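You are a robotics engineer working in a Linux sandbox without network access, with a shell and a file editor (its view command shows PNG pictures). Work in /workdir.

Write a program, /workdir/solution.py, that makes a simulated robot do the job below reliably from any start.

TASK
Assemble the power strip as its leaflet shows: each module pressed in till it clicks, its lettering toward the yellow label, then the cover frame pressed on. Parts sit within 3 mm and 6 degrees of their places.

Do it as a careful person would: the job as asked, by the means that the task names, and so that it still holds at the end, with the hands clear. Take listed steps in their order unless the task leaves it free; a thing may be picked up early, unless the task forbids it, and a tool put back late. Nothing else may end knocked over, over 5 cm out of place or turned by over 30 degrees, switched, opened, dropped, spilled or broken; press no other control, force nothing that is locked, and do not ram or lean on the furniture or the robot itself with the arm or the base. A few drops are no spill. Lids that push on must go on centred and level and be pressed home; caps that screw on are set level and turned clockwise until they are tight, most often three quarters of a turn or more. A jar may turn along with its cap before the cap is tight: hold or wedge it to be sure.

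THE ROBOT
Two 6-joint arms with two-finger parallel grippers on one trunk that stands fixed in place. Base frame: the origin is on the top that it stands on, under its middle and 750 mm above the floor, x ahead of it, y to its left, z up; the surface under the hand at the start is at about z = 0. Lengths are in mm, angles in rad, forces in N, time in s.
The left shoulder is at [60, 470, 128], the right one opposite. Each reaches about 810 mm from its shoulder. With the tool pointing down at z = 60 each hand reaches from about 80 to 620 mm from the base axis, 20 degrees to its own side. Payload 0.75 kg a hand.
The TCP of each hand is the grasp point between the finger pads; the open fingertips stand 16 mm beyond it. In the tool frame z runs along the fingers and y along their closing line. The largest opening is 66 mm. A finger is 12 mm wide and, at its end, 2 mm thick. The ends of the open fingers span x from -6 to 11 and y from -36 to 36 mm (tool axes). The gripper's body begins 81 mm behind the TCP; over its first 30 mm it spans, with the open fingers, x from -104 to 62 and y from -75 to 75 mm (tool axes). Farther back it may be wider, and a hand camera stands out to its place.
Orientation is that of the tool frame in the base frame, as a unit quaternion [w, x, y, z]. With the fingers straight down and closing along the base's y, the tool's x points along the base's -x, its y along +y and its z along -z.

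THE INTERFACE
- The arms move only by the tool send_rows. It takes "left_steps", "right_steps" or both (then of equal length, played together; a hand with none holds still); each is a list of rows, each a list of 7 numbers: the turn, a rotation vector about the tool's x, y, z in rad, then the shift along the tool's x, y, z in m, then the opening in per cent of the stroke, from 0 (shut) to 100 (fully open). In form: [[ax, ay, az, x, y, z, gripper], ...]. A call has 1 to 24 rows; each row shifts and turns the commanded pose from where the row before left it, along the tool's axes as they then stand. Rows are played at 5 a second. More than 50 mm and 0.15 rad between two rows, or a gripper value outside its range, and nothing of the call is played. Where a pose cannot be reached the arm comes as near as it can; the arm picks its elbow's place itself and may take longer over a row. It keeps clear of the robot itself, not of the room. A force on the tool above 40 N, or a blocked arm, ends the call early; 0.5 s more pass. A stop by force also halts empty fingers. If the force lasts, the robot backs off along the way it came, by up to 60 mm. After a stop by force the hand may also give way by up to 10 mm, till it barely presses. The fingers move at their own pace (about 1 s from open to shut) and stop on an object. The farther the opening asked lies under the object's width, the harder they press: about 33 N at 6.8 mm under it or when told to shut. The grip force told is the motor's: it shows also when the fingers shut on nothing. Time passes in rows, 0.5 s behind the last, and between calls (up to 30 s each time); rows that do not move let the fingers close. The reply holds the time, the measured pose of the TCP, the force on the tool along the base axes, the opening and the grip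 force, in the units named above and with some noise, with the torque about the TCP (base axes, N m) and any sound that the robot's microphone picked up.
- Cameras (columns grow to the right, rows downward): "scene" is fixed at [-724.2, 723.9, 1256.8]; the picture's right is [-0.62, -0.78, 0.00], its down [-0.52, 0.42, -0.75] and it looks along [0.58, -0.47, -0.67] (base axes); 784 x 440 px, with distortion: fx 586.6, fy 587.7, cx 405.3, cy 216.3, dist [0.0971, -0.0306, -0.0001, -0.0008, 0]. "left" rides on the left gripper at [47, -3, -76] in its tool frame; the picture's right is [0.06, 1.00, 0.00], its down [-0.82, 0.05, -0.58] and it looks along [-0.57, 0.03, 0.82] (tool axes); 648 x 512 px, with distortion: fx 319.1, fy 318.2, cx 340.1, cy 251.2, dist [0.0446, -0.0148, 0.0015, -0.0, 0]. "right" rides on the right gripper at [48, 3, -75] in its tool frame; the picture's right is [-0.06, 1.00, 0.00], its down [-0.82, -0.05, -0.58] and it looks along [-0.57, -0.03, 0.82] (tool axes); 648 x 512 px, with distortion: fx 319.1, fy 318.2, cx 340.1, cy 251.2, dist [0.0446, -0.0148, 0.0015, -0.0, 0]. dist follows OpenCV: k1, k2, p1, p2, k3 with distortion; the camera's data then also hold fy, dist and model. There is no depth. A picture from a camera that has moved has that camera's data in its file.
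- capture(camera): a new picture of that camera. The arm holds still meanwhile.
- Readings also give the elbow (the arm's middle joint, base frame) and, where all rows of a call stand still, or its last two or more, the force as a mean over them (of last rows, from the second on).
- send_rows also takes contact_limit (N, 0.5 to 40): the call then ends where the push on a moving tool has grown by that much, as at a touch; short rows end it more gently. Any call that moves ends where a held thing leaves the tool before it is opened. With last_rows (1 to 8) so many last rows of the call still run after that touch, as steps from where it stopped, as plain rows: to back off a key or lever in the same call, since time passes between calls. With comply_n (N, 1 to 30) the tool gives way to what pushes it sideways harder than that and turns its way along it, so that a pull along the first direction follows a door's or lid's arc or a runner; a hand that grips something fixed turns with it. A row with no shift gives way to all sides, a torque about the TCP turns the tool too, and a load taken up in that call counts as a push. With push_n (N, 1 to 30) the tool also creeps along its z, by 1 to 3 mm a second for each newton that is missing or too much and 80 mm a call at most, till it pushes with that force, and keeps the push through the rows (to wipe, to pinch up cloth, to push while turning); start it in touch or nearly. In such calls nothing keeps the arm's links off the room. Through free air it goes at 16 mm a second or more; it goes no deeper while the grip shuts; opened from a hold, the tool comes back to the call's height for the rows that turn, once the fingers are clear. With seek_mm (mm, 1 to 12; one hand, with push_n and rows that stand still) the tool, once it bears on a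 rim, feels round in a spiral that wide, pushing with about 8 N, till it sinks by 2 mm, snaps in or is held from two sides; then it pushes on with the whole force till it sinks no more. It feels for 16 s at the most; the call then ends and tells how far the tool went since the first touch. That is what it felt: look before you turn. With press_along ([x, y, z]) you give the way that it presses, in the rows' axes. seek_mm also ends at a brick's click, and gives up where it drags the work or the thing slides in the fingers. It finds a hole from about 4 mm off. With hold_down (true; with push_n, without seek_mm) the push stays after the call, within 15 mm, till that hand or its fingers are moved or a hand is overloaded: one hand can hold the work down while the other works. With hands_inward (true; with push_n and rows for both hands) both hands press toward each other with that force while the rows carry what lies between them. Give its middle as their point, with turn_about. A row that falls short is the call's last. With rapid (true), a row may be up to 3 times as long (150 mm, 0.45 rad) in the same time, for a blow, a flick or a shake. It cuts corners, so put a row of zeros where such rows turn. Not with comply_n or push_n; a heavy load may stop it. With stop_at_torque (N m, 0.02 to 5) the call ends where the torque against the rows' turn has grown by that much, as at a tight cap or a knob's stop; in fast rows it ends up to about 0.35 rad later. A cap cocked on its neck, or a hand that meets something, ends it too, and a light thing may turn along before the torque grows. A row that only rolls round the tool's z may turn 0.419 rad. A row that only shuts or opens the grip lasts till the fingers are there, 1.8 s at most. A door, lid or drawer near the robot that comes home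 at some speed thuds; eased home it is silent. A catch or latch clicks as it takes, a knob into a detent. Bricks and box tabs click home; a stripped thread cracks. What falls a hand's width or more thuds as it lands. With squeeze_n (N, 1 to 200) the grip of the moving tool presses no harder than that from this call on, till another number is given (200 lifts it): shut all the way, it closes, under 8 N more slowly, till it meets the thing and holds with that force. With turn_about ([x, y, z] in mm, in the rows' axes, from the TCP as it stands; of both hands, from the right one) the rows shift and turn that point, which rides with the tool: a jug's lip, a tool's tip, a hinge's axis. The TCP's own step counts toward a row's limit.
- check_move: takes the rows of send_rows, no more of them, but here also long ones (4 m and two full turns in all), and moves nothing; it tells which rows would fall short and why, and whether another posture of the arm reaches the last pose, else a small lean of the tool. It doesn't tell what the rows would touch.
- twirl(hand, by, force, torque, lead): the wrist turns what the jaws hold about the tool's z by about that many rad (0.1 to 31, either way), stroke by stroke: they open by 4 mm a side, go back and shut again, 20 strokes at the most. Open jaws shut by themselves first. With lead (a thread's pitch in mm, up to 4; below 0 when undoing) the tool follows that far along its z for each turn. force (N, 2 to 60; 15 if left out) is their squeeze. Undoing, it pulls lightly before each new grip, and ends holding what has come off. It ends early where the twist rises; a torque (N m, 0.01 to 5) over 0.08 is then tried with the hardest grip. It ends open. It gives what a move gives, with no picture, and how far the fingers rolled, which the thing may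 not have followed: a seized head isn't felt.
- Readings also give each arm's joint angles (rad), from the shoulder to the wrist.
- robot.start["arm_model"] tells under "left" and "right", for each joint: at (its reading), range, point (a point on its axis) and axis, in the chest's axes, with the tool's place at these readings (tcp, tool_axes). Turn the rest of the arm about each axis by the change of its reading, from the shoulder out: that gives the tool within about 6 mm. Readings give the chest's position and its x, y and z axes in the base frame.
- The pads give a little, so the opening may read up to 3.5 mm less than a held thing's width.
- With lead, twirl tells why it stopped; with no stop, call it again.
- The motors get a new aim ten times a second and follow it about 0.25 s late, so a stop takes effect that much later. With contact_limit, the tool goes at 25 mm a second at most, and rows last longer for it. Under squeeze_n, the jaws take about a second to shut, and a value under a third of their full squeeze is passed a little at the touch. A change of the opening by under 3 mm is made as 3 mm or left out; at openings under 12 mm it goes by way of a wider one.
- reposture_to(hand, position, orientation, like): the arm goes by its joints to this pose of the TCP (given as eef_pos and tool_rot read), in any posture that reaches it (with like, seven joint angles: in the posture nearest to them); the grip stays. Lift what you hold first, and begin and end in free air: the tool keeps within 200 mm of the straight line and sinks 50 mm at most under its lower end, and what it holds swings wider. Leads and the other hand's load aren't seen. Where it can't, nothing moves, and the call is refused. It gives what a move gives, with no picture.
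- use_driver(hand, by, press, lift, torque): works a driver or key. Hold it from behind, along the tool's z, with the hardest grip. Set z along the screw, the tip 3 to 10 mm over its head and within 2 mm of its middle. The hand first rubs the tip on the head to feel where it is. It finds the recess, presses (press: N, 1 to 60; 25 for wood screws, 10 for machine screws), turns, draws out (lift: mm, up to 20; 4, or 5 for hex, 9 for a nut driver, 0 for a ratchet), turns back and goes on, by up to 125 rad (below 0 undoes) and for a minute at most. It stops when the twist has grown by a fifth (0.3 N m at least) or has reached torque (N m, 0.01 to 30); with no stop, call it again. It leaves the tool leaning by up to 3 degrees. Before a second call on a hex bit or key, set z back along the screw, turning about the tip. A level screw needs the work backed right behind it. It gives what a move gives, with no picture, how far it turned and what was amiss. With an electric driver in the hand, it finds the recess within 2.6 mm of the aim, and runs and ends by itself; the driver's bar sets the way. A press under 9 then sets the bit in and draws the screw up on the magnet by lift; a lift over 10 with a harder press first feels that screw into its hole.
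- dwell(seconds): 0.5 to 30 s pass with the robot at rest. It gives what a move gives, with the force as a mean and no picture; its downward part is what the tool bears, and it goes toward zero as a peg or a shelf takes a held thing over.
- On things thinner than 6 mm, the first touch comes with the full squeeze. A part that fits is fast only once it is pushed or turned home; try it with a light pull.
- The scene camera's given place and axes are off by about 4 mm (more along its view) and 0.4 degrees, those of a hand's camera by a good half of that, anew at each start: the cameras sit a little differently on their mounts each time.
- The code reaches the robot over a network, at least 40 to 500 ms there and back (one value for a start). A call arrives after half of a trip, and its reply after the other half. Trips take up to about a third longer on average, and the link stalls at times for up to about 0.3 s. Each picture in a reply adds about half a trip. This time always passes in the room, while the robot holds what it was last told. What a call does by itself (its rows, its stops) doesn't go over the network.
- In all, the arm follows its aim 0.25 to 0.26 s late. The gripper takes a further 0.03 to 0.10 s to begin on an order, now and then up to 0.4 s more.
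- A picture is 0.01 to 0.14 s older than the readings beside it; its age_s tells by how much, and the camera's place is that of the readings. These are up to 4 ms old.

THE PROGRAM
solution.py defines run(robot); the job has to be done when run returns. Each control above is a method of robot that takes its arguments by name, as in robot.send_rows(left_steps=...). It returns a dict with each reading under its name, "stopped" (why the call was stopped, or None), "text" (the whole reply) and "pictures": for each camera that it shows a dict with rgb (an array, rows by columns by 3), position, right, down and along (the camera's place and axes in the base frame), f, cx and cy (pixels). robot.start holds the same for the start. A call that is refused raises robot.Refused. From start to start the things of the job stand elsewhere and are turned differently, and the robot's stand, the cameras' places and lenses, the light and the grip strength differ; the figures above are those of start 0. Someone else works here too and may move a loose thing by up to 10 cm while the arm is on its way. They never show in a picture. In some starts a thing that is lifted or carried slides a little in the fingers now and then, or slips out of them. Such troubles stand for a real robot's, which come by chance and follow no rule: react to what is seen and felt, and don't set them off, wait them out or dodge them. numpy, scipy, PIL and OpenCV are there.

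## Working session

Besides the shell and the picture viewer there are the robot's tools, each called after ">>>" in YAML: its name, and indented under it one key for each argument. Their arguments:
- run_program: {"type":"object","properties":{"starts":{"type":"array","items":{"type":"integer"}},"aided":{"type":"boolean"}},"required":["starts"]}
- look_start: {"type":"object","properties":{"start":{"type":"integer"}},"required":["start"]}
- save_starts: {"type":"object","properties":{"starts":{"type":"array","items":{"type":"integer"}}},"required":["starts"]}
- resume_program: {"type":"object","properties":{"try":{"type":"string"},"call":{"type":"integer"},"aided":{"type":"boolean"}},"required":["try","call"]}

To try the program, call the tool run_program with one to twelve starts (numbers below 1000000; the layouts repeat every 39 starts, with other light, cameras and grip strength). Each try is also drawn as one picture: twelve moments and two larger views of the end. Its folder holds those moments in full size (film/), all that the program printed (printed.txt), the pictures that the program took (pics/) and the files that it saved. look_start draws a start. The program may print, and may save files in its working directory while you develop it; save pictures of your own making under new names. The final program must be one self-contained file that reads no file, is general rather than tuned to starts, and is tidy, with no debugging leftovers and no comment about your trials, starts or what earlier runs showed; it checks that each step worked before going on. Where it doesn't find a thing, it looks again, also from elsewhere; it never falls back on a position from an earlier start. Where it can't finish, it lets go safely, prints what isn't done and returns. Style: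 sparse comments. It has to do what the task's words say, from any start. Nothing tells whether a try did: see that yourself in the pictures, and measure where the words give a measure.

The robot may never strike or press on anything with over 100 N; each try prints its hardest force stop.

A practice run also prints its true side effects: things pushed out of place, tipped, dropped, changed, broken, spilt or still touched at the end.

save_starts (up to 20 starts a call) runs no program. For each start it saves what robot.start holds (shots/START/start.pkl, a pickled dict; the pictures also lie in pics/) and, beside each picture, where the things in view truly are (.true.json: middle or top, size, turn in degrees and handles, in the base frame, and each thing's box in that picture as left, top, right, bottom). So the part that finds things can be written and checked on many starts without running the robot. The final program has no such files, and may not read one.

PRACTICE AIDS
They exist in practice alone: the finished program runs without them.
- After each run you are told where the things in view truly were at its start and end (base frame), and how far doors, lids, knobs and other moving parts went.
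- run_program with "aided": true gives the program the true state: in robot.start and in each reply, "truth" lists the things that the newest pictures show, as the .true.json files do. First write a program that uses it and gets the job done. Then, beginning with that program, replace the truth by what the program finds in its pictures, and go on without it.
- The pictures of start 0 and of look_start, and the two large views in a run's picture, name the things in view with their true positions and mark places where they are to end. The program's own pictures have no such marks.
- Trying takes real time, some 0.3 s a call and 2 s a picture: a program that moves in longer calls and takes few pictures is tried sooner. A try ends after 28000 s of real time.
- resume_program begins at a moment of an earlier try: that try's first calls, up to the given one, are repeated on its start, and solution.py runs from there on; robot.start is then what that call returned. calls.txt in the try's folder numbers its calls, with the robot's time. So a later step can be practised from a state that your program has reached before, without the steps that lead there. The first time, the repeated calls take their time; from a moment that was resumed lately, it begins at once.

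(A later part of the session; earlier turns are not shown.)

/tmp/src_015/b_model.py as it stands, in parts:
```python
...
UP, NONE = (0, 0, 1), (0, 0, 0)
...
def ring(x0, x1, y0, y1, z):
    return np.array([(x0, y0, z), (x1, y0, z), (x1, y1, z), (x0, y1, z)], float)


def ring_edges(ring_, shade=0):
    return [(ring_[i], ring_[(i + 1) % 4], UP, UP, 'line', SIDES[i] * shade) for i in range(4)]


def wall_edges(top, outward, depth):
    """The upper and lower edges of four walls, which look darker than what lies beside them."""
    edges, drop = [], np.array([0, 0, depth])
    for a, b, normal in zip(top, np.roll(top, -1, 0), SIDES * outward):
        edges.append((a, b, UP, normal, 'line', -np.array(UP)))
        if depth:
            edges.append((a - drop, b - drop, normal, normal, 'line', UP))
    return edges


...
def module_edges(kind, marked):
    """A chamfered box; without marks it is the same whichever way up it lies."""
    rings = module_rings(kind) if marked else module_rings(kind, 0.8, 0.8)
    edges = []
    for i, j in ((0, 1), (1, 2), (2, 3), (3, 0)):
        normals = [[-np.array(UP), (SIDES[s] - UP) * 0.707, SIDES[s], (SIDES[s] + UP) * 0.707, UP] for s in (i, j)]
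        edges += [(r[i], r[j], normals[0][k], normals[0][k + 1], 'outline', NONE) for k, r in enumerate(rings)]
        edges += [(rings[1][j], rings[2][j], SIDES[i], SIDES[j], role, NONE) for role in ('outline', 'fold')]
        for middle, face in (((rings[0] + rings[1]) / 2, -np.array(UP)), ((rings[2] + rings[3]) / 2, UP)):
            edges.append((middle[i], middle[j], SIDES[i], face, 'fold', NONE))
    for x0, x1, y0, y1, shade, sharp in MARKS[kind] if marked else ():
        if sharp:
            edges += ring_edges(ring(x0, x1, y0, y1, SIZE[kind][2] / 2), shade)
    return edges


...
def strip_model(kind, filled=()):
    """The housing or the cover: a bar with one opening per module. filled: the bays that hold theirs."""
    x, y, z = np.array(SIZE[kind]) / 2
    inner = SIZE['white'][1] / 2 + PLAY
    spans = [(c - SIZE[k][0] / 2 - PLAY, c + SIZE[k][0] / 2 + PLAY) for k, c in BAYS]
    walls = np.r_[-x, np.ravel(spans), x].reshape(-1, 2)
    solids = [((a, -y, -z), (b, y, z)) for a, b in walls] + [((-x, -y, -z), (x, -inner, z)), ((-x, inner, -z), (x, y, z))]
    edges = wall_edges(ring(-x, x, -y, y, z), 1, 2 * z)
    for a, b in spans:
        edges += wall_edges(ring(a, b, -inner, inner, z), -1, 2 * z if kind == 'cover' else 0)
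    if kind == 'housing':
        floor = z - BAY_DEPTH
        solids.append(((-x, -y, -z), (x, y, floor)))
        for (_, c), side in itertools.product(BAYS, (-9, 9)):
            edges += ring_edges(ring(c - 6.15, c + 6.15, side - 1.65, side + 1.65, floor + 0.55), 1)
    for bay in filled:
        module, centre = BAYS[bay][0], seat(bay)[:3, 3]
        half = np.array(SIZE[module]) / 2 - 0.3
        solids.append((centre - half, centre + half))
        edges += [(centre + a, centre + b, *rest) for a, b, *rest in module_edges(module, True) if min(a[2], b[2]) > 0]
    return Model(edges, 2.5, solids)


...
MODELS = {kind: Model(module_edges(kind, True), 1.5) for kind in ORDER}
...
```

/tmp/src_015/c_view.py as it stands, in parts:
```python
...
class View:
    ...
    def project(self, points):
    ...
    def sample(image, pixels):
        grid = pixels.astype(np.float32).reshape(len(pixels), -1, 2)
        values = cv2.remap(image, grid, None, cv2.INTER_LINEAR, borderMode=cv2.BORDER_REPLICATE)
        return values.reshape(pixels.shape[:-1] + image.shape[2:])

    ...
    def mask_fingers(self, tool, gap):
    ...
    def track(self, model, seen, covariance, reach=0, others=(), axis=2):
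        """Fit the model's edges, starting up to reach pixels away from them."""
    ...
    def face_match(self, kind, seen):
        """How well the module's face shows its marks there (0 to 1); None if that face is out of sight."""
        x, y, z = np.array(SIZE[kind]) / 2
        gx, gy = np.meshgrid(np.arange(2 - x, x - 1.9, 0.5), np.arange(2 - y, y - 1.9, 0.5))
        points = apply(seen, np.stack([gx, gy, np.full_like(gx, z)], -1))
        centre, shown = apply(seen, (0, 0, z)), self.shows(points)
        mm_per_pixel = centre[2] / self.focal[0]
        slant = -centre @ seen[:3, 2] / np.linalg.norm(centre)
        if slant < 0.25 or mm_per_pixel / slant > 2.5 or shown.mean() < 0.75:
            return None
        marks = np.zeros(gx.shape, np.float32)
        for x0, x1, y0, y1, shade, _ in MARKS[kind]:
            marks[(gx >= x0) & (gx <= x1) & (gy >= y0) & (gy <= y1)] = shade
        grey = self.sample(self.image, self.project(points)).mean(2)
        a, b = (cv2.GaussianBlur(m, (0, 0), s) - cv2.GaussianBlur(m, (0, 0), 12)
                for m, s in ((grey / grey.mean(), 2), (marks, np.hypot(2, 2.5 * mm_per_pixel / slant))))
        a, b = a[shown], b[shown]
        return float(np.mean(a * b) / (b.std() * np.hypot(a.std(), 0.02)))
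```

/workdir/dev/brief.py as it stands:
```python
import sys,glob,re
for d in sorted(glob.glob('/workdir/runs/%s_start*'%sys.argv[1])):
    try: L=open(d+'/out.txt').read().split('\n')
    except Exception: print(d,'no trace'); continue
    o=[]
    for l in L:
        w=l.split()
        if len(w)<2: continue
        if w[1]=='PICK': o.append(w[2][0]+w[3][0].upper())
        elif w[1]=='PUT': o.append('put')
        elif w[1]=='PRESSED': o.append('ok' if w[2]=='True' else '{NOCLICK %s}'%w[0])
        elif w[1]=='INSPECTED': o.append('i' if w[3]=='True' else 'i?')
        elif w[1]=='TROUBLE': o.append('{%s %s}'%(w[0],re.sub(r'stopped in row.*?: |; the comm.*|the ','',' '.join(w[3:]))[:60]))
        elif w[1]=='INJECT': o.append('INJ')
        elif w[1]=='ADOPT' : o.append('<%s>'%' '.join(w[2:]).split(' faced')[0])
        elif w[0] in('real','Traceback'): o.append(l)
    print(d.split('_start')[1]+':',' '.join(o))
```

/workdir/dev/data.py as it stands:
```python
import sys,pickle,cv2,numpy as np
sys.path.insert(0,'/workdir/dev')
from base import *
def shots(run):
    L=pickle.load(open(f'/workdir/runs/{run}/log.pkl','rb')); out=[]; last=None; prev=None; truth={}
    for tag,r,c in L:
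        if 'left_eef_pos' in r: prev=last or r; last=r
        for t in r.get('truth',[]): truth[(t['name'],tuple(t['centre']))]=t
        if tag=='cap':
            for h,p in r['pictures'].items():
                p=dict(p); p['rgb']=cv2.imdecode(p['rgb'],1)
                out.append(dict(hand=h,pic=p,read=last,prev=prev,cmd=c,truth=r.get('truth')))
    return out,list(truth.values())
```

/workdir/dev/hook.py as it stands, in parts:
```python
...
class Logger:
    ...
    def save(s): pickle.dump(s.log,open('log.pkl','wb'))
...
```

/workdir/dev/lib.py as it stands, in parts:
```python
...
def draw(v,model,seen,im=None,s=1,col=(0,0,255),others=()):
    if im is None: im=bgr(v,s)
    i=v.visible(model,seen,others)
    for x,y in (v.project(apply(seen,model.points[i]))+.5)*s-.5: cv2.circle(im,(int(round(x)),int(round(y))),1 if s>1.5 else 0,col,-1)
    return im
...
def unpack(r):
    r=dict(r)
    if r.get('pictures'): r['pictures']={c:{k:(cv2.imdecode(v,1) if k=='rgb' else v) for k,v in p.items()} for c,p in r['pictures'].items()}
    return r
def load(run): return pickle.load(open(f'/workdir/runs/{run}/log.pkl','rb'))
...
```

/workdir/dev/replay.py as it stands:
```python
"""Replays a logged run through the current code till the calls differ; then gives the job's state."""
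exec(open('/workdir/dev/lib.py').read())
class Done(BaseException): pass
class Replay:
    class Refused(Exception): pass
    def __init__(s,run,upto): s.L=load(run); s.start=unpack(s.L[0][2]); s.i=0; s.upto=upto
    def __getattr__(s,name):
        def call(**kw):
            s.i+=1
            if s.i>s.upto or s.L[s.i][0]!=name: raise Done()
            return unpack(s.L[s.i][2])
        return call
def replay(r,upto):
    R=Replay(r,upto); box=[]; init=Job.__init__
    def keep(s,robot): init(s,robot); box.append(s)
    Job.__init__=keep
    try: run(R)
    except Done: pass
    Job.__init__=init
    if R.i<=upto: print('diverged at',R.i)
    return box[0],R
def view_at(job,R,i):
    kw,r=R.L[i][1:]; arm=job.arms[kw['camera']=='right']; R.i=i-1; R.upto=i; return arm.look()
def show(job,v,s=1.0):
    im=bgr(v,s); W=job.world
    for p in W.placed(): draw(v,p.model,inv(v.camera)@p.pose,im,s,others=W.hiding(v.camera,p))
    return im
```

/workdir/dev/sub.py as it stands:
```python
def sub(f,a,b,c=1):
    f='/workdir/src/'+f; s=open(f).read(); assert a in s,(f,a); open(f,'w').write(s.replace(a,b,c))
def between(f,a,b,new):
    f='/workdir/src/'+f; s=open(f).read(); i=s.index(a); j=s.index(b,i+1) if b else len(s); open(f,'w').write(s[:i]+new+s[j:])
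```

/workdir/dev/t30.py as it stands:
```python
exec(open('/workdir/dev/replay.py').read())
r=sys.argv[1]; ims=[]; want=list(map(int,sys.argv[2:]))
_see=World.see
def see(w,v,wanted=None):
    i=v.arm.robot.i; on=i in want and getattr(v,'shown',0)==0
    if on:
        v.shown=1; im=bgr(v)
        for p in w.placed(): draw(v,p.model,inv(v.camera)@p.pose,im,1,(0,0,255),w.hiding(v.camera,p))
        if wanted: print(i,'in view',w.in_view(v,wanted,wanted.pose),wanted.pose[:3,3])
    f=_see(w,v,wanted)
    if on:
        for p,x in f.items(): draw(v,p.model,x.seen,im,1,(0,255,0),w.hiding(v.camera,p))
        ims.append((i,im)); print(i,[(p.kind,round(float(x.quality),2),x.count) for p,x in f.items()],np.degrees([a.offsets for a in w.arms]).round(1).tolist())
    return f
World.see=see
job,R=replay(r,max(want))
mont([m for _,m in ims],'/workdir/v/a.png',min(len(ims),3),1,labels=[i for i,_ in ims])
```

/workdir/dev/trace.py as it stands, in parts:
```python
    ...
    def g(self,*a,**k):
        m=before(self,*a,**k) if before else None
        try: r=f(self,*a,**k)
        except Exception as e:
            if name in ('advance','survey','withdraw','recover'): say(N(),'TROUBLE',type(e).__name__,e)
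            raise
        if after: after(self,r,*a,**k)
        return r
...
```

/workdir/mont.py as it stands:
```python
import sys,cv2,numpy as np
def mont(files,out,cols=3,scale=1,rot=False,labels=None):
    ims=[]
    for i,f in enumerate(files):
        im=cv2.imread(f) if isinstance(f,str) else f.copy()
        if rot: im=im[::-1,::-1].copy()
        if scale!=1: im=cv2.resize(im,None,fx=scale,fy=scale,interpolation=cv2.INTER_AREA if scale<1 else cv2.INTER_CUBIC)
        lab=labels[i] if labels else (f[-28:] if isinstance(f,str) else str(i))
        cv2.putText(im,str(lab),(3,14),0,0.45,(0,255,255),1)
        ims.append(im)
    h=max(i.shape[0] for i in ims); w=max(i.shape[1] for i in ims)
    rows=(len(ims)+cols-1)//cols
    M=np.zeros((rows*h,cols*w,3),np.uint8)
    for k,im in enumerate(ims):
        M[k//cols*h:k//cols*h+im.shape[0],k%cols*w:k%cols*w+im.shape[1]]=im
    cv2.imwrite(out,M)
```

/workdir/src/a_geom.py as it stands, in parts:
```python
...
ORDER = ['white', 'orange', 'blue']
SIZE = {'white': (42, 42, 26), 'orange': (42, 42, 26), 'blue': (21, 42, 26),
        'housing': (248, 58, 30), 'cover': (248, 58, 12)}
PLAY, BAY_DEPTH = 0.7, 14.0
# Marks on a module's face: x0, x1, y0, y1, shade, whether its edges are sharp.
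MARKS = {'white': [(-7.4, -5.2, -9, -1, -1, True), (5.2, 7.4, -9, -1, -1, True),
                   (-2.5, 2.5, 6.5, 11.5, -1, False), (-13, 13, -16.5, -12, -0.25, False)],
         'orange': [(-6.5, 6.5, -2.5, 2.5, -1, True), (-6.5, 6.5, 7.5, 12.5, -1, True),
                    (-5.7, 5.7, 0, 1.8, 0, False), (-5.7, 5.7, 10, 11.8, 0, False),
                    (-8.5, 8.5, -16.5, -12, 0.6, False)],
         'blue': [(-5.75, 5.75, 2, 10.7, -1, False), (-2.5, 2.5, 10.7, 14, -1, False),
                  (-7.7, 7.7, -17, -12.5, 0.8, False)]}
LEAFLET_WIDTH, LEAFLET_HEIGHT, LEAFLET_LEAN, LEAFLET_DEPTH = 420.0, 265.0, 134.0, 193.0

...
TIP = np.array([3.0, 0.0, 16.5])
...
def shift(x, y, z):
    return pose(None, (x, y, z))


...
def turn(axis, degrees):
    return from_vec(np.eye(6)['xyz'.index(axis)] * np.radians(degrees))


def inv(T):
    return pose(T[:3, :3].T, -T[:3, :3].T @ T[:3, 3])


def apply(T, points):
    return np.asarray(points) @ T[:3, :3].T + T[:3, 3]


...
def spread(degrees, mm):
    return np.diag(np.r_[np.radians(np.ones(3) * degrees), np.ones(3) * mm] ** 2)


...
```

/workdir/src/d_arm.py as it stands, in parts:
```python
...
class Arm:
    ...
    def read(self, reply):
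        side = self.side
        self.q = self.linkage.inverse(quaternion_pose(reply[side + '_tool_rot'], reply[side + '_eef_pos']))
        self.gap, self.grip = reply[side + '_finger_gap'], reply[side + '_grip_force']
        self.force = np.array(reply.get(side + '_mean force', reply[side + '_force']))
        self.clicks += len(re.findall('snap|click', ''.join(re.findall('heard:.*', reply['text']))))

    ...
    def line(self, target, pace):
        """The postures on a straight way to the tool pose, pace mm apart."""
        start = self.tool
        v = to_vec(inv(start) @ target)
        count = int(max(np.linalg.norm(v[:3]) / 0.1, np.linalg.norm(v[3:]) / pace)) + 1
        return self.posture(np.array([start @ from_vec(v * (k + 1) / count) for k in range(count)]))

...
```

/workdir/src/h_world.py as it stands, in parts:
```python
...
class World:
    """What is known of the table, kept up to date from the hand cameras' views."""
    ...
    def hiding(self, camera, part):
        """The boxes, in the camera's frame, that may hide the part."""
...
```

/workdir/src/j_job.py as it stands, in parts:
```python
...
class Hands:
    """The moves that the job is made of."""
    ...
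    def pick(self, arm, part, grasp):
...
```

```bash
cd /workdir; sed -n '/INSERT blue 4/,/#33[5-9] /p' runs/016_start3/out.txt | grep -v bear | cut -c1-170 | head -42
```

```text
#273 INSERT blue 4 tilt 2.0
   #275 hold True [-1.1 -3.1  0.5 -0.8  0.4 -1.8] gap 40.8 rel [-1.4 -3.1  0.5 78.9  3.4 61.8] ('bl', 169, 120, 77, 7, 1)
   #275 see h0.83
   #278 hold True [-0.  -0.1  0.2  0.2 -0.1  0.2] gap 40.8 rel [-0.1 -0.3 -0.1 80.4  4.6 39.2] ('bl', 171, 121, 55, 6, 2)
   #278 see h0.81
   #282 hold True [ 0.3 -0.1 -0.2 -0.2  0.2 -0.4] gap 40.8 rel [ 0.1 -0.1 -0.1 79.6  4.8 26.7] ('bl', 170, 122, 43, 6, 2)
   #282 see h0.79
   #285 hold True [-0.2  0.1  0.1  0.1 -0.1  0.2] gap 40.8 rel [-0.2 -0.2 -0.2 80.3  4.  39.4] ('bl', 171, 121, 55, 6, 2)
   #285 see h0.81
   #289 hold True [-0.3 -1.9  0.2  1.3 -0.7  1.6] gap 40.8 rel [-0.8 -2.2 -0.1 81.3  1.8 25.2] ('bl', 170, 120, 40, 6, 2)
   #289 see h0.78
   #291 lodged True [0.  0.  0.  0.  0.  8.5]
   #294 see h0.80
#294 TROUBLE Failed the blue module is not where it was
#294 FIND blue
   #300 see h0.79 b0.83
   #300 see h0.72 c0.89
   #300 ADOPT blue [174. 118.  48.] lean 2 up 2 faced True ['0.88', '0.84'] ('bl', 170, 119, 39, 7, 2)
   #300 search 2 missing []
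   #300 lodged False [ 2.2  1.1  0.5 -2.5 -0.5 19.5]
#300 PICK blue left [174. 118.  49.] tilt 2.0 faced True
   #303 see h0.87 b0.78
   #305 see h0.92 b0.75
#310 TROUBLE Failed the fingers missed the blue module
   #311 lodged False [ 0.9  7.4  0.3 -3.6  0.7 18.8]
#311 PICK blue left [172. 119.  48.] tilt 18.0 faced True
   #315 see h0.82 c0.70
#315 TROUBLE Failed the blue module is not where it was
#315 FIND blue
   #321 see h0.78 b0.88
   #321 see h0.63 c0.80 b0.82
   #321 ADOPT blue [176. 124.  37.] lean 3 up 2 faced True ['0.88', '0.77'] ('bl', 170, 122, 36, 7, 4)
   #321 search 2 missing []
   #321 lodged False [-4.2  1.8  0.3  2.9  5.9 11.1]
#321 PICK blue left [178. 125.  40.] tilt 11.0 faced True
   #324 see h0.80 c0.82 b0.81
   #326 see h0.91 c0.80 b0.92
   #332 hold True [ 0.3  1.4  0.5 -0.1 -0.1 -0.7] gap 40.8 rel [-3.2  0.5  0.7 79.8  2.1 71.8] ('bl', 170, 122, 86, 7, 4)
#332 INSERT blue 4 tilt 13.0
   #334 hold True [ 0.1  0.1  0.2 -0.1  0.1  0.1] gap 40.8 rel [ 0.2  0.2 -0.1 78.6 -0.1 62. ] ('bl', 169, 120, 76, 6, 2)
   #334 see c0.78
#334 TROUBLE Failed the housing is not where it was
```

View /workdir/v/a.png

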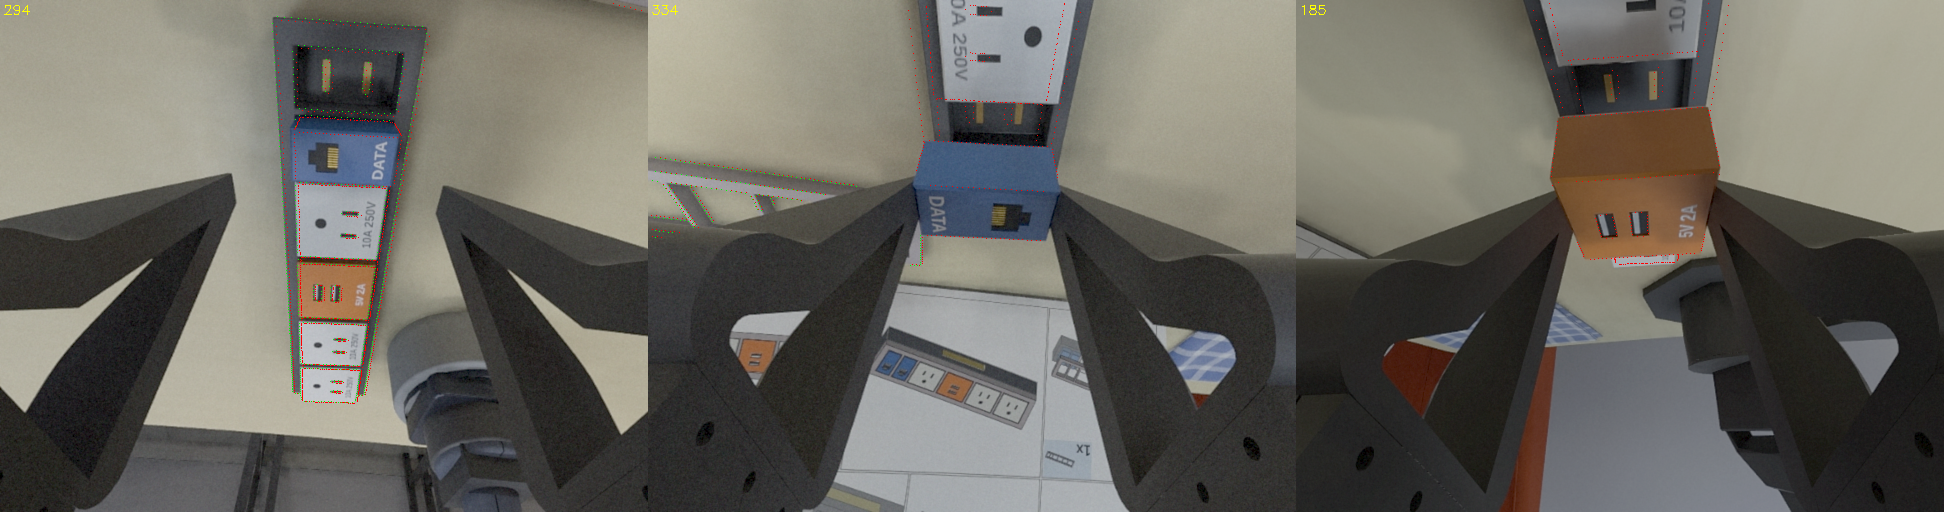

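```bash
cd /workdir
cp -r src /tmp/src_016
cat > dev/t31.py <<'EOF'
# collects (view, kind, seen, others, tag) of the close fits in replayed runs
exec(open('/workdir/dev/replay.py').read())
r=sys.argv[1]; D=[]
def keep(v,p,seen,tag,w):
    D.append(dict(call=v.arm.robot.i,kind=p.kind,tag=tag,seen=seen,camera=v.camera,mount=v.arm.mount,gap=v.gap,others=w.hiding(v.camera,p),filled=p.filled,faced=p.faced,before=inv(v.camera)@p.pose,housing=w.housing.pose,tool=v.arm.tool))
_ch=Hands.check_hold
def ch(s,v,p):
    b=inv(v.arm.mount)@p.offset; r=_ch(s,v,p); keep(v,p,inv(v.arm.mount)@p.offset,'hold',s.world); D[-1]['before']=b; return r
Hands.check_hold=ch
_see=World.see
def see(w,v,wanted=None):
    if wanted: b=inv(v.camera)@wanted.pose; keep(v,wanted,None,'flat' if wanted.mark else 'ride',w)
    f=_see(w,v,wanted)
    if wanted and wanted in f: D[-1]['seen']=f[wanted].seen
    return f
World.see=see
job,R=replay(r,10000)
pickle.dump(D,open(f'/workdir/runs/{r}/close.pkl','wb'))
EOF
export OMP_NUM_THREADS=1 OPENBLAS_NUM_THREADS=1; time (for s in 0 1 3 5 6 7; do echo 016_start$s; done | xargs -P2 -n1 python dev/t31.py)
```

```text
Gave up: the white module does not go in. Not done: the white module of bay 2, the white module of bay 4, the orange module of bay 3, the blue module of bay 5, the blue module of bay 6, the cover frame.
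diverged at 341
The power strip is assembled.
diverged at 494
The power strip is assembled.
diverged at 572
The power strip is assembled.
diverged at 494
The power strip is assembled.
diverged at 464
The power strip is assembled.
diverged at 427
real	6m29.477s
user	12m36.489s
sys	0m3.785s
```

```bash
cd /workdir; cat >> dev/lib.py <<'EOF'
def close(runs,pick):
    "close views with their fits (dev/t31.py)"
    out=[]
    for r in runs:
        L=load(r)
        for d in pickle.load(open(f'/workdir/runs/{r}/close.pkl','rb')):
            if pick(d):
                rep=unpack(L[d['call']][2]); v=View(list(rep['pictures'].values())[0]); v.mask_fingers(inv(d['mount']),d['gap']); v.truth=rep.get('truth'); d['run']=r; out.append((v,d))
    return out
R16=[f'016_start{s}' for s in (0,1,3,5,6,7)]
EOF
cat > dev/t32.py <<'EOF'
exec(open('/workdir/dev/lib.py').read())
ims=[]
for k in ORDER:
    C=close(R16,lambda d:d['kind']==k and d['seen'] is not None and d['faced'])
    x,y,z=np.array(SIZE[k])/2; gx,gy=np.meshgrid(np.arange(-x-2,x+2,1/14),np.arange(y+2,-y-2,-1/14)); acc=[];n=0;S=0
    for v,d in C:
        seen=d['seen']; c=apply(seen,(0,0,z)); slant=-c@seen[:3,2]/np.linalg.norm(c)
        if slant<.75 or c[2]>130 or (k=='blue' and d['tag']=='ride'): continue
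        P=apply(seen,np.stack([gx,gy,np.full_like(gx,z)],-1)); im=v.sample(v.rgb.astype(np.float32),v.project(P)); acc.append(im/im.mean())
    m=np.median(acc,0); m=(255*(m/m.max())**.6).astype(np.uint8)[...,::-1].copy(); print(k,len(acc))
    for X in range(-20,21,5): cv2.line(m,(int((X+x+2)*14),0),(int((X+x+2)*14),12),(0,0,255)); cv2.line(m,(0,int((y+2-X)*14)),(12,int((y+2-X)*14)),(0,0,255))
    for x0,x1,y0,y1,*_ in MARKS[k]: cv2.rectangle(m,(int((x0+x+2)*14),int((y+2-y1)*14)),(int((x1+x+2)*14),int((y+2-y0)*14)),(0,255,0))
    ims.append(m); np.save(f'/workdir/v/face_{k}.npy',np.median(acc,0))
mont(ims,'/workdir/v/a.png',3)
EOF
python dev/t32.py
```

```text
white 174
orange 48
blue 86
```

View /workdir/v/a.png

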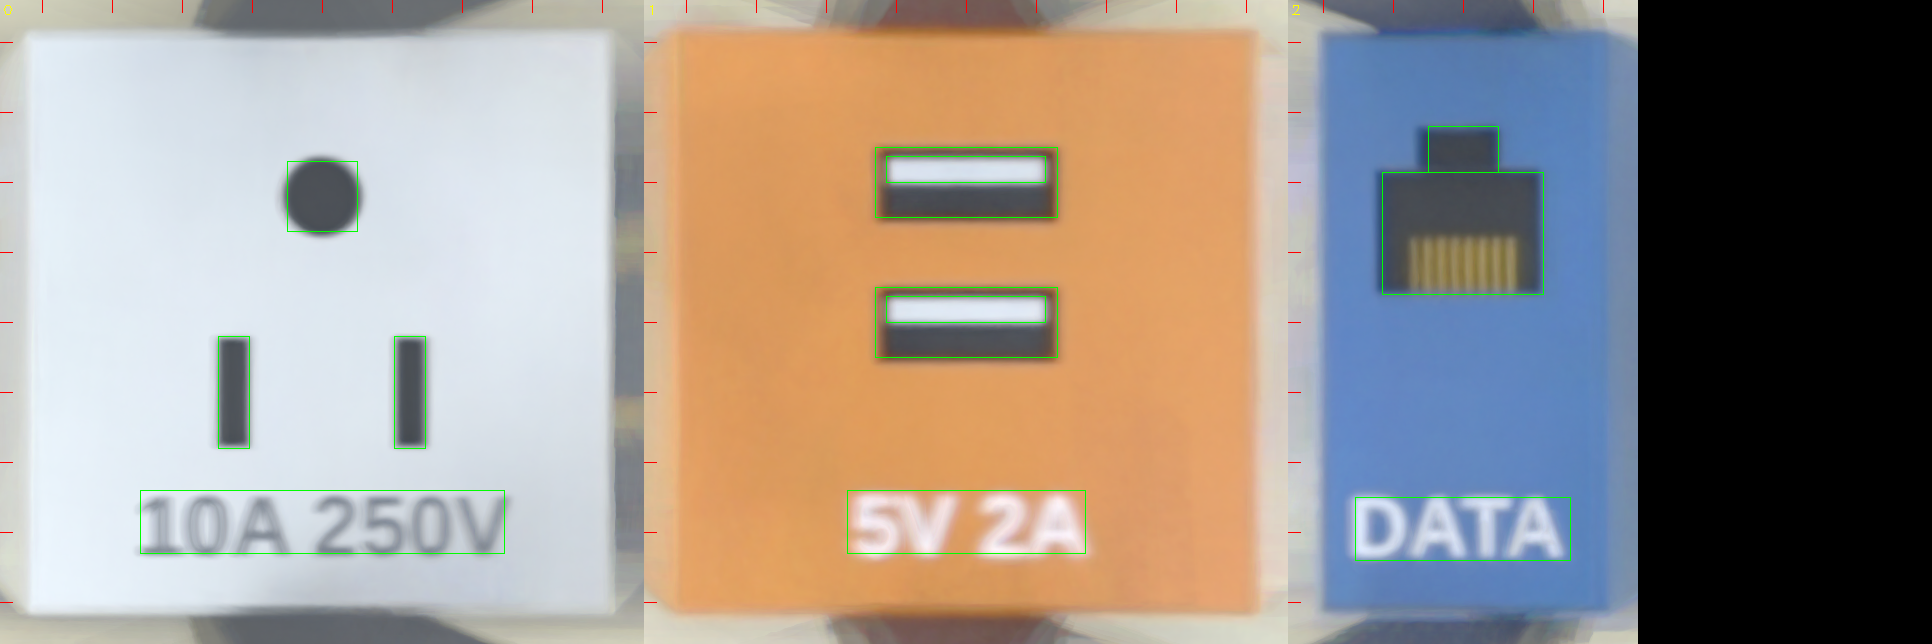

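```bash
cd /workdir; cat > /tmp/e2.py <<'EOF'
exec(open('/workdir/dev/sub.py').read())
between('a_geom.py',"# Marks on a module's face","LEAFLET_WIDTH",'''# On a module's face: the outlines of its dark holes, anticlockwise, and patches (x0, x1, y0, y1, shade).
HOLES = {'white': [[(x - 1.1, -8.9), (x + 1.1, -8.9), (x + 1.1, -1.1), (x - 1.1, -1.1)] for x in (-6.3, 6.3)]
         + [[(3 * np.cos(a), 9 + 3 * np.sin(a)) for a in np.arange(8) * np.pi / 4]],
         'orange': [[(-6.5, y - 2.5), (6.5, y - 2.5), (6.5, y + 2.5), (-6.5, y + 2.5)] for y in (0, 10)],
         'blue': [[(-5.9, 2), (5.9, 2), (5.9, 10.7), (2.9, 10.7), (2.9, 13.9), (-2.9, 13.9), (-2.9, 10.7), (-5.9, 10.7)]]}
PATCHES = {'white': [(-13, 13, -16.5, -12.4, -0.25)],
           'orange': [(-5.7, 5.7, 0, 1.8, 0), (-5.7, 5.7, 10, 11.8, 0), (-8.5, 8.5, -16.5, -12.3, 0.6)],
           'blue': [(-3.8, 3.8, 2, 6, -0.4), (-7.5, 7.5, -16.8, -12.4, 0.8)]}
''')
between('b_model.py',"def ring_edges","def wall_edges",'''def contour_edges(points, shade):
    """The edges of a level patch that is lighter (1) or darker (-1) than what lies round it."""
    return [(a, b, UP, UP, 'line', shade * np.cross(b - a, UP) / np.linalg.norm(b - a))
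            for a, b in zip(points, np.roll(points, -1, 0))]


''')
between('b_model.py',"    for x0, x1, y0, y1, shade, sharp in MARKS","    return edges",'''    for hole in HOLES[kind] if marked else ():
        edges += contour_edges(np.c_[hole, np.full(len(hole), SIZE[kind][2] / 2)], -1)
''')
sub('b_model.py',"edges += ring_edges(ring(c - 6.15","edges += contour_edges(ring(c - 6.15")
between('c_view.py',"        for x0, x1, y0, y1, shade, _ in MARKS","        grey =",'''        cv2.fillPoly(marks, [np.rint((hole - np.array([2 - x, 2 - y])) * 2).astype(np.int32) for hole in HOLES[kind]], -1)
        for x0, x1, y0, y1, shade in PATCHES[kind]:
            marks[(gx >= x0) & (gx <= x1) & (gy >= y0) & (gy <= y1)] = shade
''')
EOF
python /tmp/e2.py
cat > dev/t33.py <<'EOF'
exec(open('/workdir/dev/lib.py').read())
C=close(R16,lambda d:d['kind']=='blue' and d['tag']=='hold' and d['faced']); last=None; ims=[]
for v,d in C:
    old=d['mount']@d['seen']; fits=[]
    for slide,swing in itertools.product((0,6),(0,-12,12)):
        s=inv(d['mount'])@shift(*TIP+[0,0,slide])@turn('y',swing)@shift(*-TIP)@old
        for reach in (0,16):
            f=v.track(MODELS['blue'],s,spread(5,5),reach,d['others']); fits.append(v.track(MODELS['blue'],f.seen,spread(5,5),0,d['others']))
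    f=max(fits,key=lambda f:f.merit); T=d['mount']@f.seen
    pitch=lambda T: np.degrees(np.arctan2(T[0,2],-T[2,2]))
    t=[x for x in v.truth if x['name'].startswith('blue')]; P=(d['camera']@f.seen); t=min(t,key=lambda x:np.linalg.norm(x['centre']-P[:3,3])) if t else None
    print(d['run'][-1],d['call'],'old %.1f'%pitch(old),old[:3,3].round(1),'new %.1f'%pitch(T),T[:3,3].round(1),'%.2f %d'%(f.quality,f.count),'tilt %.1f'%np.degrees(np.arccos(P[2,2])),t and t['tilt'],sorted({int(round(pitch(d['mount']@g.seen)/3)*3) for g in fits if g.quality>f.quality-.05}))
EOF
python dev/t33.py | cut -c1-130
```

```text
0 283 old 38.5 [ 5.7  0.3 13.4] new 29.1 [ 5.5  0.8 19.6] 0.83 90 tilt 81.7 None [30, 39]
0 286 old 37.6 [ 5.9  0.1 13.8] new 37.7 [ 5.9  0.1 13.9] 0.96 87 tilt 3.6 4 [39]
0 305 old 1.5 [ 3.6  0.1 18.8] new 1.4 [ 3.6 -0.  18.9] 0.86 128 tilt 2.2 0 [0]
0 308 old -1.5 [ 2.4 -0.7 24.8] new -1.3 [ 2.5 -0.4 24.6] 0.74 129 tilt 3.7 2 [0]
0 311 old -1.7 [ 2.6 -0.5 24.8] new -1.6 [ 2.6 -0.3 24.6] 0.77 128 tilt 0.2 2 [-3, 0]
0 315 old -3.8 [ 3.9  0.3 22.7] new -3.6 [ 3.8  0.2 22.9] 0.82 101 tilt 2.1 3 [-3, 3]
0 355 old -92.9 [ 0.8  0.2 18.2] new -96.7 [ 0.6  0.3 18.4] 0.82 97 tilt 96.6 90 [-99, -96, -87]
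0 358 old -92.2 [ 0.8  0.2 18.2] new -86.9 [ 1.6 -0.5 17. ] 0.81 103 tilt 84.1 87 [-96, -87]
0 376 old 38.4 [ 3.3 -0.1 20.8] new 38.6 [ 3.2 -0.1 20.9] 0.93 93 tilt 90.3 89 [39]
0 379 old 50.2 [ 3.6 -1.3 14.2] new 37.4 [ 3.9 -0.1 20.2] 0.83 90 tilt 1.8 2 [36]
0 383 old 37.1 [ 3.5 -0.1 20.9] new 37.4 [ 3.4 -0.1 21.1] 0.94 92 tilt 77.1 77 [36]
0 400 old 37.9 [ 3.  -0.1 19.6] new 37.9 [ 2.9 -0.2 19.8] 0.83 90 tilt 89.2 89 [39]
0 403 old 44.7 [ 2.9 -0.2 16.9] new 28.7 [ 3.8  0.3 22.8] 0.79 89 tilt 9.2 0 [30]
0 406 old 35.6 [ 4.7 -0.9 15.5] new 38.4 [ 3.3 -0.2 18.9] 0.86 89 tilt 7.2 8 [24, 39]
0 410 old 39.3 [ 2.5 -0.2 21.2] new 38.8 [ 2.7 -0.3 20.8] 0.81 90 tilt 3.3 3 [30, 39]
0 426 old -0.4 [ 4.1  0.  18.8] new -0.6 [ 4.1  0.  18.8] 0.81 126 tilt 1.5 3 [0]
0 428 old -0.7 [ 4.2  0.  18.5] new -3.1 [ 3.6 -0.1 19.5] 0.79 125 tilt 2.7 1 [-3]
0 431 old -3.4 [ 4.   0.  18.5] new -3.7 [ 3.7 -0.  19.5] 0.73 125 tilt 3.1 1 [-3]
0 435 old -4.7 [ 4.4  0.1 18.6] new -5.1 [ 4.4  0.1 19. ] 0.73 97 tilt 2.8 2 [-6]
3 250 old -43.8 [ 4.1 -0.1 18.6] new -43.8 [ 4.1 -0.1 18.5] 0.88 110 tilt 88.9 90 [-45]
3 253 old -43.4 [ 4.2 -0.1 18.5] new -43.4 [ 4.2 -0.1 18.4] 0.90 110 tilt 1.0 1 [-60, -42]
3 273 old 1.4 [ 2.3  0.1 19.7] new 1.3 [ 2.2  0.1 19.7] 0.80 125 tilt 1.1 0 [0]
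3 275 old -1.7 [ 1.4 -0.4 21.5] new -1.7 [ 1.4 -0.3 21.4] 0.76 123 tilt 3.3 1 [-3]
3 278 old -1.8 [ 1.6 -0.2 21.2] new 1.4 [ 2.5  0.1 19.5] 0.81 124 tilt 3.1 2 [0]
3 282 old -1.9 [ 1.4 -0.4 21.6] new 1.4 [ 2.5  0.1 19.5] 0.84 124 tilt 3.2 2 [0]
3 285 old -1.8 [ 1.5 -0.3 21.4] new 1.4 [ 2.5  0.1 19.4] 0.82 124 tilt 3.1 2 [0]
3 289 old -3.6 [ 2.7  0.3 19.7] new 1.7 [ 2.4  0.1 19.5] 0.82 97 tilt 3.2 2 [-3, 3]
3 332 old -13.2 [ 2.9  0.1 21. ] new -13.3 [ 2.9  0.1 20.9] 0.78 118 tilt 3.4 4 [-12]
3 334 old -13.3 [ 3.   0.1 20.8] new -13.3 [ 3.   0.1 20.8] 0.88 117 tilt 0.2 2 [-12]
3 342 old -13.3 [ 2.9  0.  20.8] new -13.3 [ 2.9  0.  20.7] 0.87 118 tilt 0.7 2 [-12]
3 351 old -12.6 [ 2.6  0.  20.9] new -12.6 [ 2.6  0.1 20.8] 0.85 117 tilt 1.9 1 [-12]
3 369 old -13.4 [-0.2  0.5 21.3] new -9.7 [ 0.6  0.  19.9] 0.79 115 tilt 2.2 0 [-12, -9]
3 372 old -14.8 [ 1.3  0.1 19.3] new -14.8 [ 1.3 -0.  19.3] 0.76 115 tilt 1.5 2 [-15]
3 375 old -13.5 [ 0.2  0.3 20.8] new -9.7 [ 0.9  0.  19.6] 0.86 116 tilt 5.1 3 [-9]
3 379 old -13.6 [ 4.3  1.5 14.7] new -9.9 [ 0.9  0.  19.5] 0.85 89 tilt 3.4 2 [-9]
3 382 old -13.4 [-0.1  0.5 21.2] new -9.6 [ 0.8 -0.  19.7] 0.85 115 tilt 3.6 2 [-9]
3 386 old -13.5 [ 4.3  1.5 14.8] new -9.9 [ 0.9  0.  19.5] 0.86 92 tilt 3.8 2 [-9]
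3 389 old -13.4 [ 0.1  0.3 20.9] new -9.6 [ 0.8 -0.1 19.7] 0.86 115 tilt 3.9 2 [-9]
3 393 old -13.3 [ 4.1  1.4 15.1] new -9.9 [ 1.  -0.  19.5] 0.85 87 tilt 3.4 2 [-9]
3 396 old -13.4 [ 0.   0.5 21.1] new -9.6 [ 0.8 -0.  19.6] 0.84 115 tilt 3.6 2 [-9]
3 400 old -13.4 [ 0.1  0.  20.9] new -9.6 [ 0.8 -0.  19.7] 0.86 115 tilt 3.7 2 [-9]
3 407 old -13.3 [-0.3  0.5 21.5] new -9.8 [ 0.5 -0.1 20.2] 0.82 115 tilt 3.9 2 [-12, -9]
3 425 old 24.8 [-0.   4.1 30.4] new 23.3 [ 0.2 -0.  30.4] 0.94 81 tilt 2.0 1 [24]
3 443 old 24.3 [ 1.6  0.1 18.4] new 24.4 [ 1.6  0.1 18.4] 0.95 76 tilt 1.2 1 [24, 27]
3 445 old 26.6 [ 1.4  0.2 17.8] new 19.1 [ 2.8  0.3 18.2] 0.92 104 tilt 5.2 2 [18, 24]
3 448 old 28.7 [ 1.2  0.  17. ] new 19.2 [ 3.   0.1 17.6] 0.89 104 tilt 7.6 2 [18, 27, 33]
3 452 old 28.4 [ 1.5 -0.2 16.7] new 19.2 [ 3.3  0.1 17.1] 0.90 104 tilt 9.9 4 [18, 24, 27]
3 479 old -86.6 [ 4.2  0.4 17.6] new -96.6 [ 2.8 -0.2 19.8] 0.82 101 tilt 96.1 90 [-96]
3 482 old -86.7 [ 4.1 -0.6 17.8] new -86.7 [ 4.1 -0.6 17.8] 0.80 104 tilt 90.2 94 [-87, -75]
3 500 old -44.1 [ 3.5  0.1 21.7] new -44.1 [ 3.5  0.1 21.7] 0.86 113 tilt 89.0 90 [-60, -45]
3 504 old -43.5 [ 3.6  0.  21.4] new -43.6 [ 3.6 -0.  21.4] 0.84 112 tilt 1.2 1 [-60, -54, -45]
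3 507 old -43.9 [ 3.7  0.1 21.4] new -43.9 [ 3.7 -0.  21.3] 0.83 111 tilt 1.4 3 [-60, -51, -45]
3 511 old -43.9 [ 3.5  0.1 21.6] new -43.8 [ 3.5  0.1 21.6] 0.81 88 tilt 0.8 1 [-45]
5 346 old 43.2 [ 4.9 -0.  17.8] new 43.3 [ 4.9  0.1 17.9] 0.84 111 tilt 88.3 90 [42]
5 350 old 43.1 [ 5.   0.1 17.7] new 45.9 [ 4.1  0.3 19.8] 0.91 112 tilt 3.1 3 [42, 45]
5 368 old -1.1 [ 3.4 -0.5 24. ] new 1.9 [ 4.4  0.  21.8] 0.88 131 tilt 3.0 1 [3]
5 370 old -1.3 [ 3.3 -0.6 24.4] new 1.0 [ 4.1  0.  22.5] 0.74 130 tilt 2.2 2 [0]
5 373 old -1.3 [ 3.3 -0.5 24.2] new 1.7 [ 4.4 -0.  22.1] 0.83 130 tilt 3.2 2 [3]
5 377 old -1.3 [ 3.3 -0.5 24.2] new 1.8 [ 4.4 -0.  22. ] 0.87 131 tilt 3.3 2 [3]
5 405 old -44.1 [ 3.5 -0.  18.5] new -44.1 [ 3.5 -0.  18.5] 0.87 111 tilt 89.1 90 [-60, -45]
5 409 old -43.3 [ 3.5 -0.  18.5] new -43.3 [ 3.5 -0.  18.5] 0.87 111 tilt 0.6 1 [-42]
5 427 old 1.2 [ 5.8  0.1 19.3] new 1.2 [ 5.8  0.  19.3] 0.90 130 tilt 0.8 1 [0]
5 429 old 0.9 [ 5.6  0.1 20.1] new 0.9 [ 5.7  0.  20. ] 0.87 130 tilt 0.5 2 [0]
5 432 old 1.0 [ 5.7  0.1 19.8] new 1.0 [ 5.7  0.  19.8] 0.84 130 tilt 0.8 1 [0]
5 436 old 0.4 [ 5.8  0.1 19.7] new -2.2 [ 5.1 -0.1 20.9] 0.74 130 tilt 3.0 1 [-3]
6 306 old -43.8 [ 3.9  0.1 21.7] new -43.8 [ 3.9  0.1 21.7] 0.87 113 tilt 89.0 90 [-60, -45]
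6 309 old -47.4 [ 5.7 -0.1 23.3] new -47.4 [ 5.7 -0.1 23.2] 0.85 113 tilt 3.8 5 [-60, -48]
6 326 old -13.6 [ 3.9  0.4 20.3] new -10.0 [ 4.6 -0.1 18.9] 0.85 122 tilt 1.8 0 [-9]
6 328 old -14.0 [ 4.2 -0.3 20. ] new -10.6 [ 4.7 -0.1 19. ] 0.85 122 tilt 3.6 2 [-15, -12]
6 331 old -14.0 [ 4.1 -0.4 20.1] new -10.2 [ 4.8  0.  18.9] 0.86 122 tilt 3.8 2 [-9]
6 335 old -13.6 [ 3.8 -0.7 20.6] new -13.6 [ 3.8 -0.5 20.5] 0.80 119 tilt 1.4 2 [-15]
6 361 old -51.6 [ 5.2  0.  15. ] new -51.6 [ 5.2  0.  15. ] 0.88 70 tilt 89.4 90 [-63, -51]
6 364 old -52.6 [ 5.3  0.1 14.9] new -62.2 [ 4.  -1.6 22.3] 0.89 58 tilt 9.9 0 [-63]
6 382 old 1.2 [ 5.2  0.  18.7] new 1.1 [ 5.2  0.  18.7] 0.89 130 tilt 1.3 0 [0]
6 384 old 1.0 [ 5.2  0.1 18.6] new 1.0 [ 5.2  0.  18.6] 0.87 130 tilt 0.4 1 [0]
6 387 old 1.0 [ 5.3  0.1 18.6] new 1.1 [ 5.6  0.  17.4] 0.80 130 tilt 0.4 2 [0]
6 391 old 0.8 [ 5.2  0.1 18.9] new 0.8 [ 5.2  0.1 18.8] 0.83 130 tilt 2.2 2 [0]
6 394 old 0.9 [ 5.1  0.  18.9] new 1.0 [ 5.5  0.  17.6] 0.81 130 tilt 1.8 2 [0]
6 398 old 0.8 [ 5.2  0.1 18.8] new 0.8 [ 5.3  0.1 18.6] 0.83 130 tilt 1.5 2 [0]
6 401 old 0.9 [ 5.1  0.  19.2] new 1.1 [ 5.6  0.  17.5] 0.81 130 tilt 1.2 2 [0]
6 405 old 0.8 [ 5.2  0.1 18.9] new 0.8 [ 5.2  0.  18.7] 0.83 130 tilt 1.3 1 [-6, 0]
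7 264 old -44.0 [ 2.2  0.  20.7] new -44.0 [ 2.2  0.  20.7] 0.86 113 tilt 89.1 90 [-51, -45]
7 268 old -43.7 [ 2.2 -0.  20.8] new -43.6 [ 2.3 -0.  20.7] 0.85 113 tilt 0.5 1 [-45]
7 286 old 1.8 [ 1.8  0.  18.7] new 1.8 [ 1.8  0.  18.7] 0.89 123 tilt 1.7 0 [3]
7 288 old 1.6 [ 1.9 -0.  18.5] new 1.4 [ 1.9 -0.  18.6] 0.83 122 tilt 0.7 2 [0]
7 291 old 1.8 [ 2.1 -0.  18.2] new 1.8 [ 2.1 -0.1 18.2] 0.83 123 tilt 1.4 2 [3]
7 295 old 2.2 [ 1.9 -0.  18.5] new 2.2 [ 1.9 -0.1 18.5] 0.83 96 tilt 0.8 1 [3]
7 298 old 1.8 [ 2.1  0.  18.3] new 1.7 [ 2.  -0.1 18.3] 0.84 123 tilt 0.2 1 [3]
7 302 old 2.2 [ 1.9 -0.  18.5] new 2.2 [ 1.8 -0.  18.5] 0.84 95 tilt 0.8 1 [3]
7 330 old -44.2 [ 3.  -0.  19.1] new -44.2 [ 3.1 -0.  19. ] 0.92 112 tilt 89.7 91 [-60, -45]
7 334 old -43.9 [ 3.  -0.  19.1] new -43.9 [ 3.1 -0.  19.1] 0.88 112 tilt 0.2 2 [-60, -45]
7 352 old 1.6 [ 2.4 -0.  20.4] new 1.6 [ 2.4 -0.  20.4] 0.89 125 tilt 1.1 1 [3]
7 354 old 1.4 [ 2.5 -0.1 20.3] new 1.4 [ 2.5 -0.1 20.3] 0.84 125 tilt 0.7 1 [0]
7 357 old 1.1 [ 2.4 -0.1 20.7] new 1.0 [ 2.5 -0.1 20.3] 0.80 125 tilt 1.2 1 [0]
7 361 old 1.4 [ 2.5 -0.1 20.4] new 0.5 [ 2.5 -0.1 20.2] 0.68 110 tilt 1.1 1 [0]
7 364 old 1.2 [ 2.4 -0.  20.7] new 1.2 [ 2.5 -0.  20.6] 0.82 125 tilt 0.8 1 [0]
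7 368 old 2.5 [ 2.2 -0.1 20.4] new 2.4 [ 2.2 -0.1 20.3] 0.74 124 tilt 2.2 1 [3]
```

```bash
cd /workdir; cat > dev/t34.py <<'EOF'
exec(open('/workdir/dev/lib.py').read())
want=[(0,283),(0,403),(3,448),(6,364),(3,278),(0,355),(3,375),(0,308)]; ims=[]
for st,c in want:
  for v,d in close([f'016_start{st}'],lambda d:d['call']==c and d['tag']=='hold'):
    old=d['mount']@d['seen']; fits=[]
    for slide,swing in itertools.product((0,6),(0,-12,12)):
        s=inv(d['mount'])@shift(*TIP+[0,0,slide])@turn('y',swing)@shift(*-TIP)@old
        for reach in (0,16):
            f=v.track(MODELS['blue'],s,spread(5,5),reach,d['others']); fits.append(v.track(MODELS['blue'],f.seen,spread(5,5),0,d['others']))
    f=max(fits,key=lambda f:f.merit); im=draw(v,MODELS['blue'],fits[0].seen,s=2.4,others=d['others'],col=(0,255,0)); draw(v,MODELS['blue'],f.seen,im,2.4,others=d['others'])
    x,y=(v.project(f.seen[:3,3])*2.4).astype(int); ims.append(im[y-200:y+200,x-240:x+240])
mont(ims,'/workdir/v/a.png',4,labels=want)
EOF
python dev/t34.py
```

```text
(no output)
```

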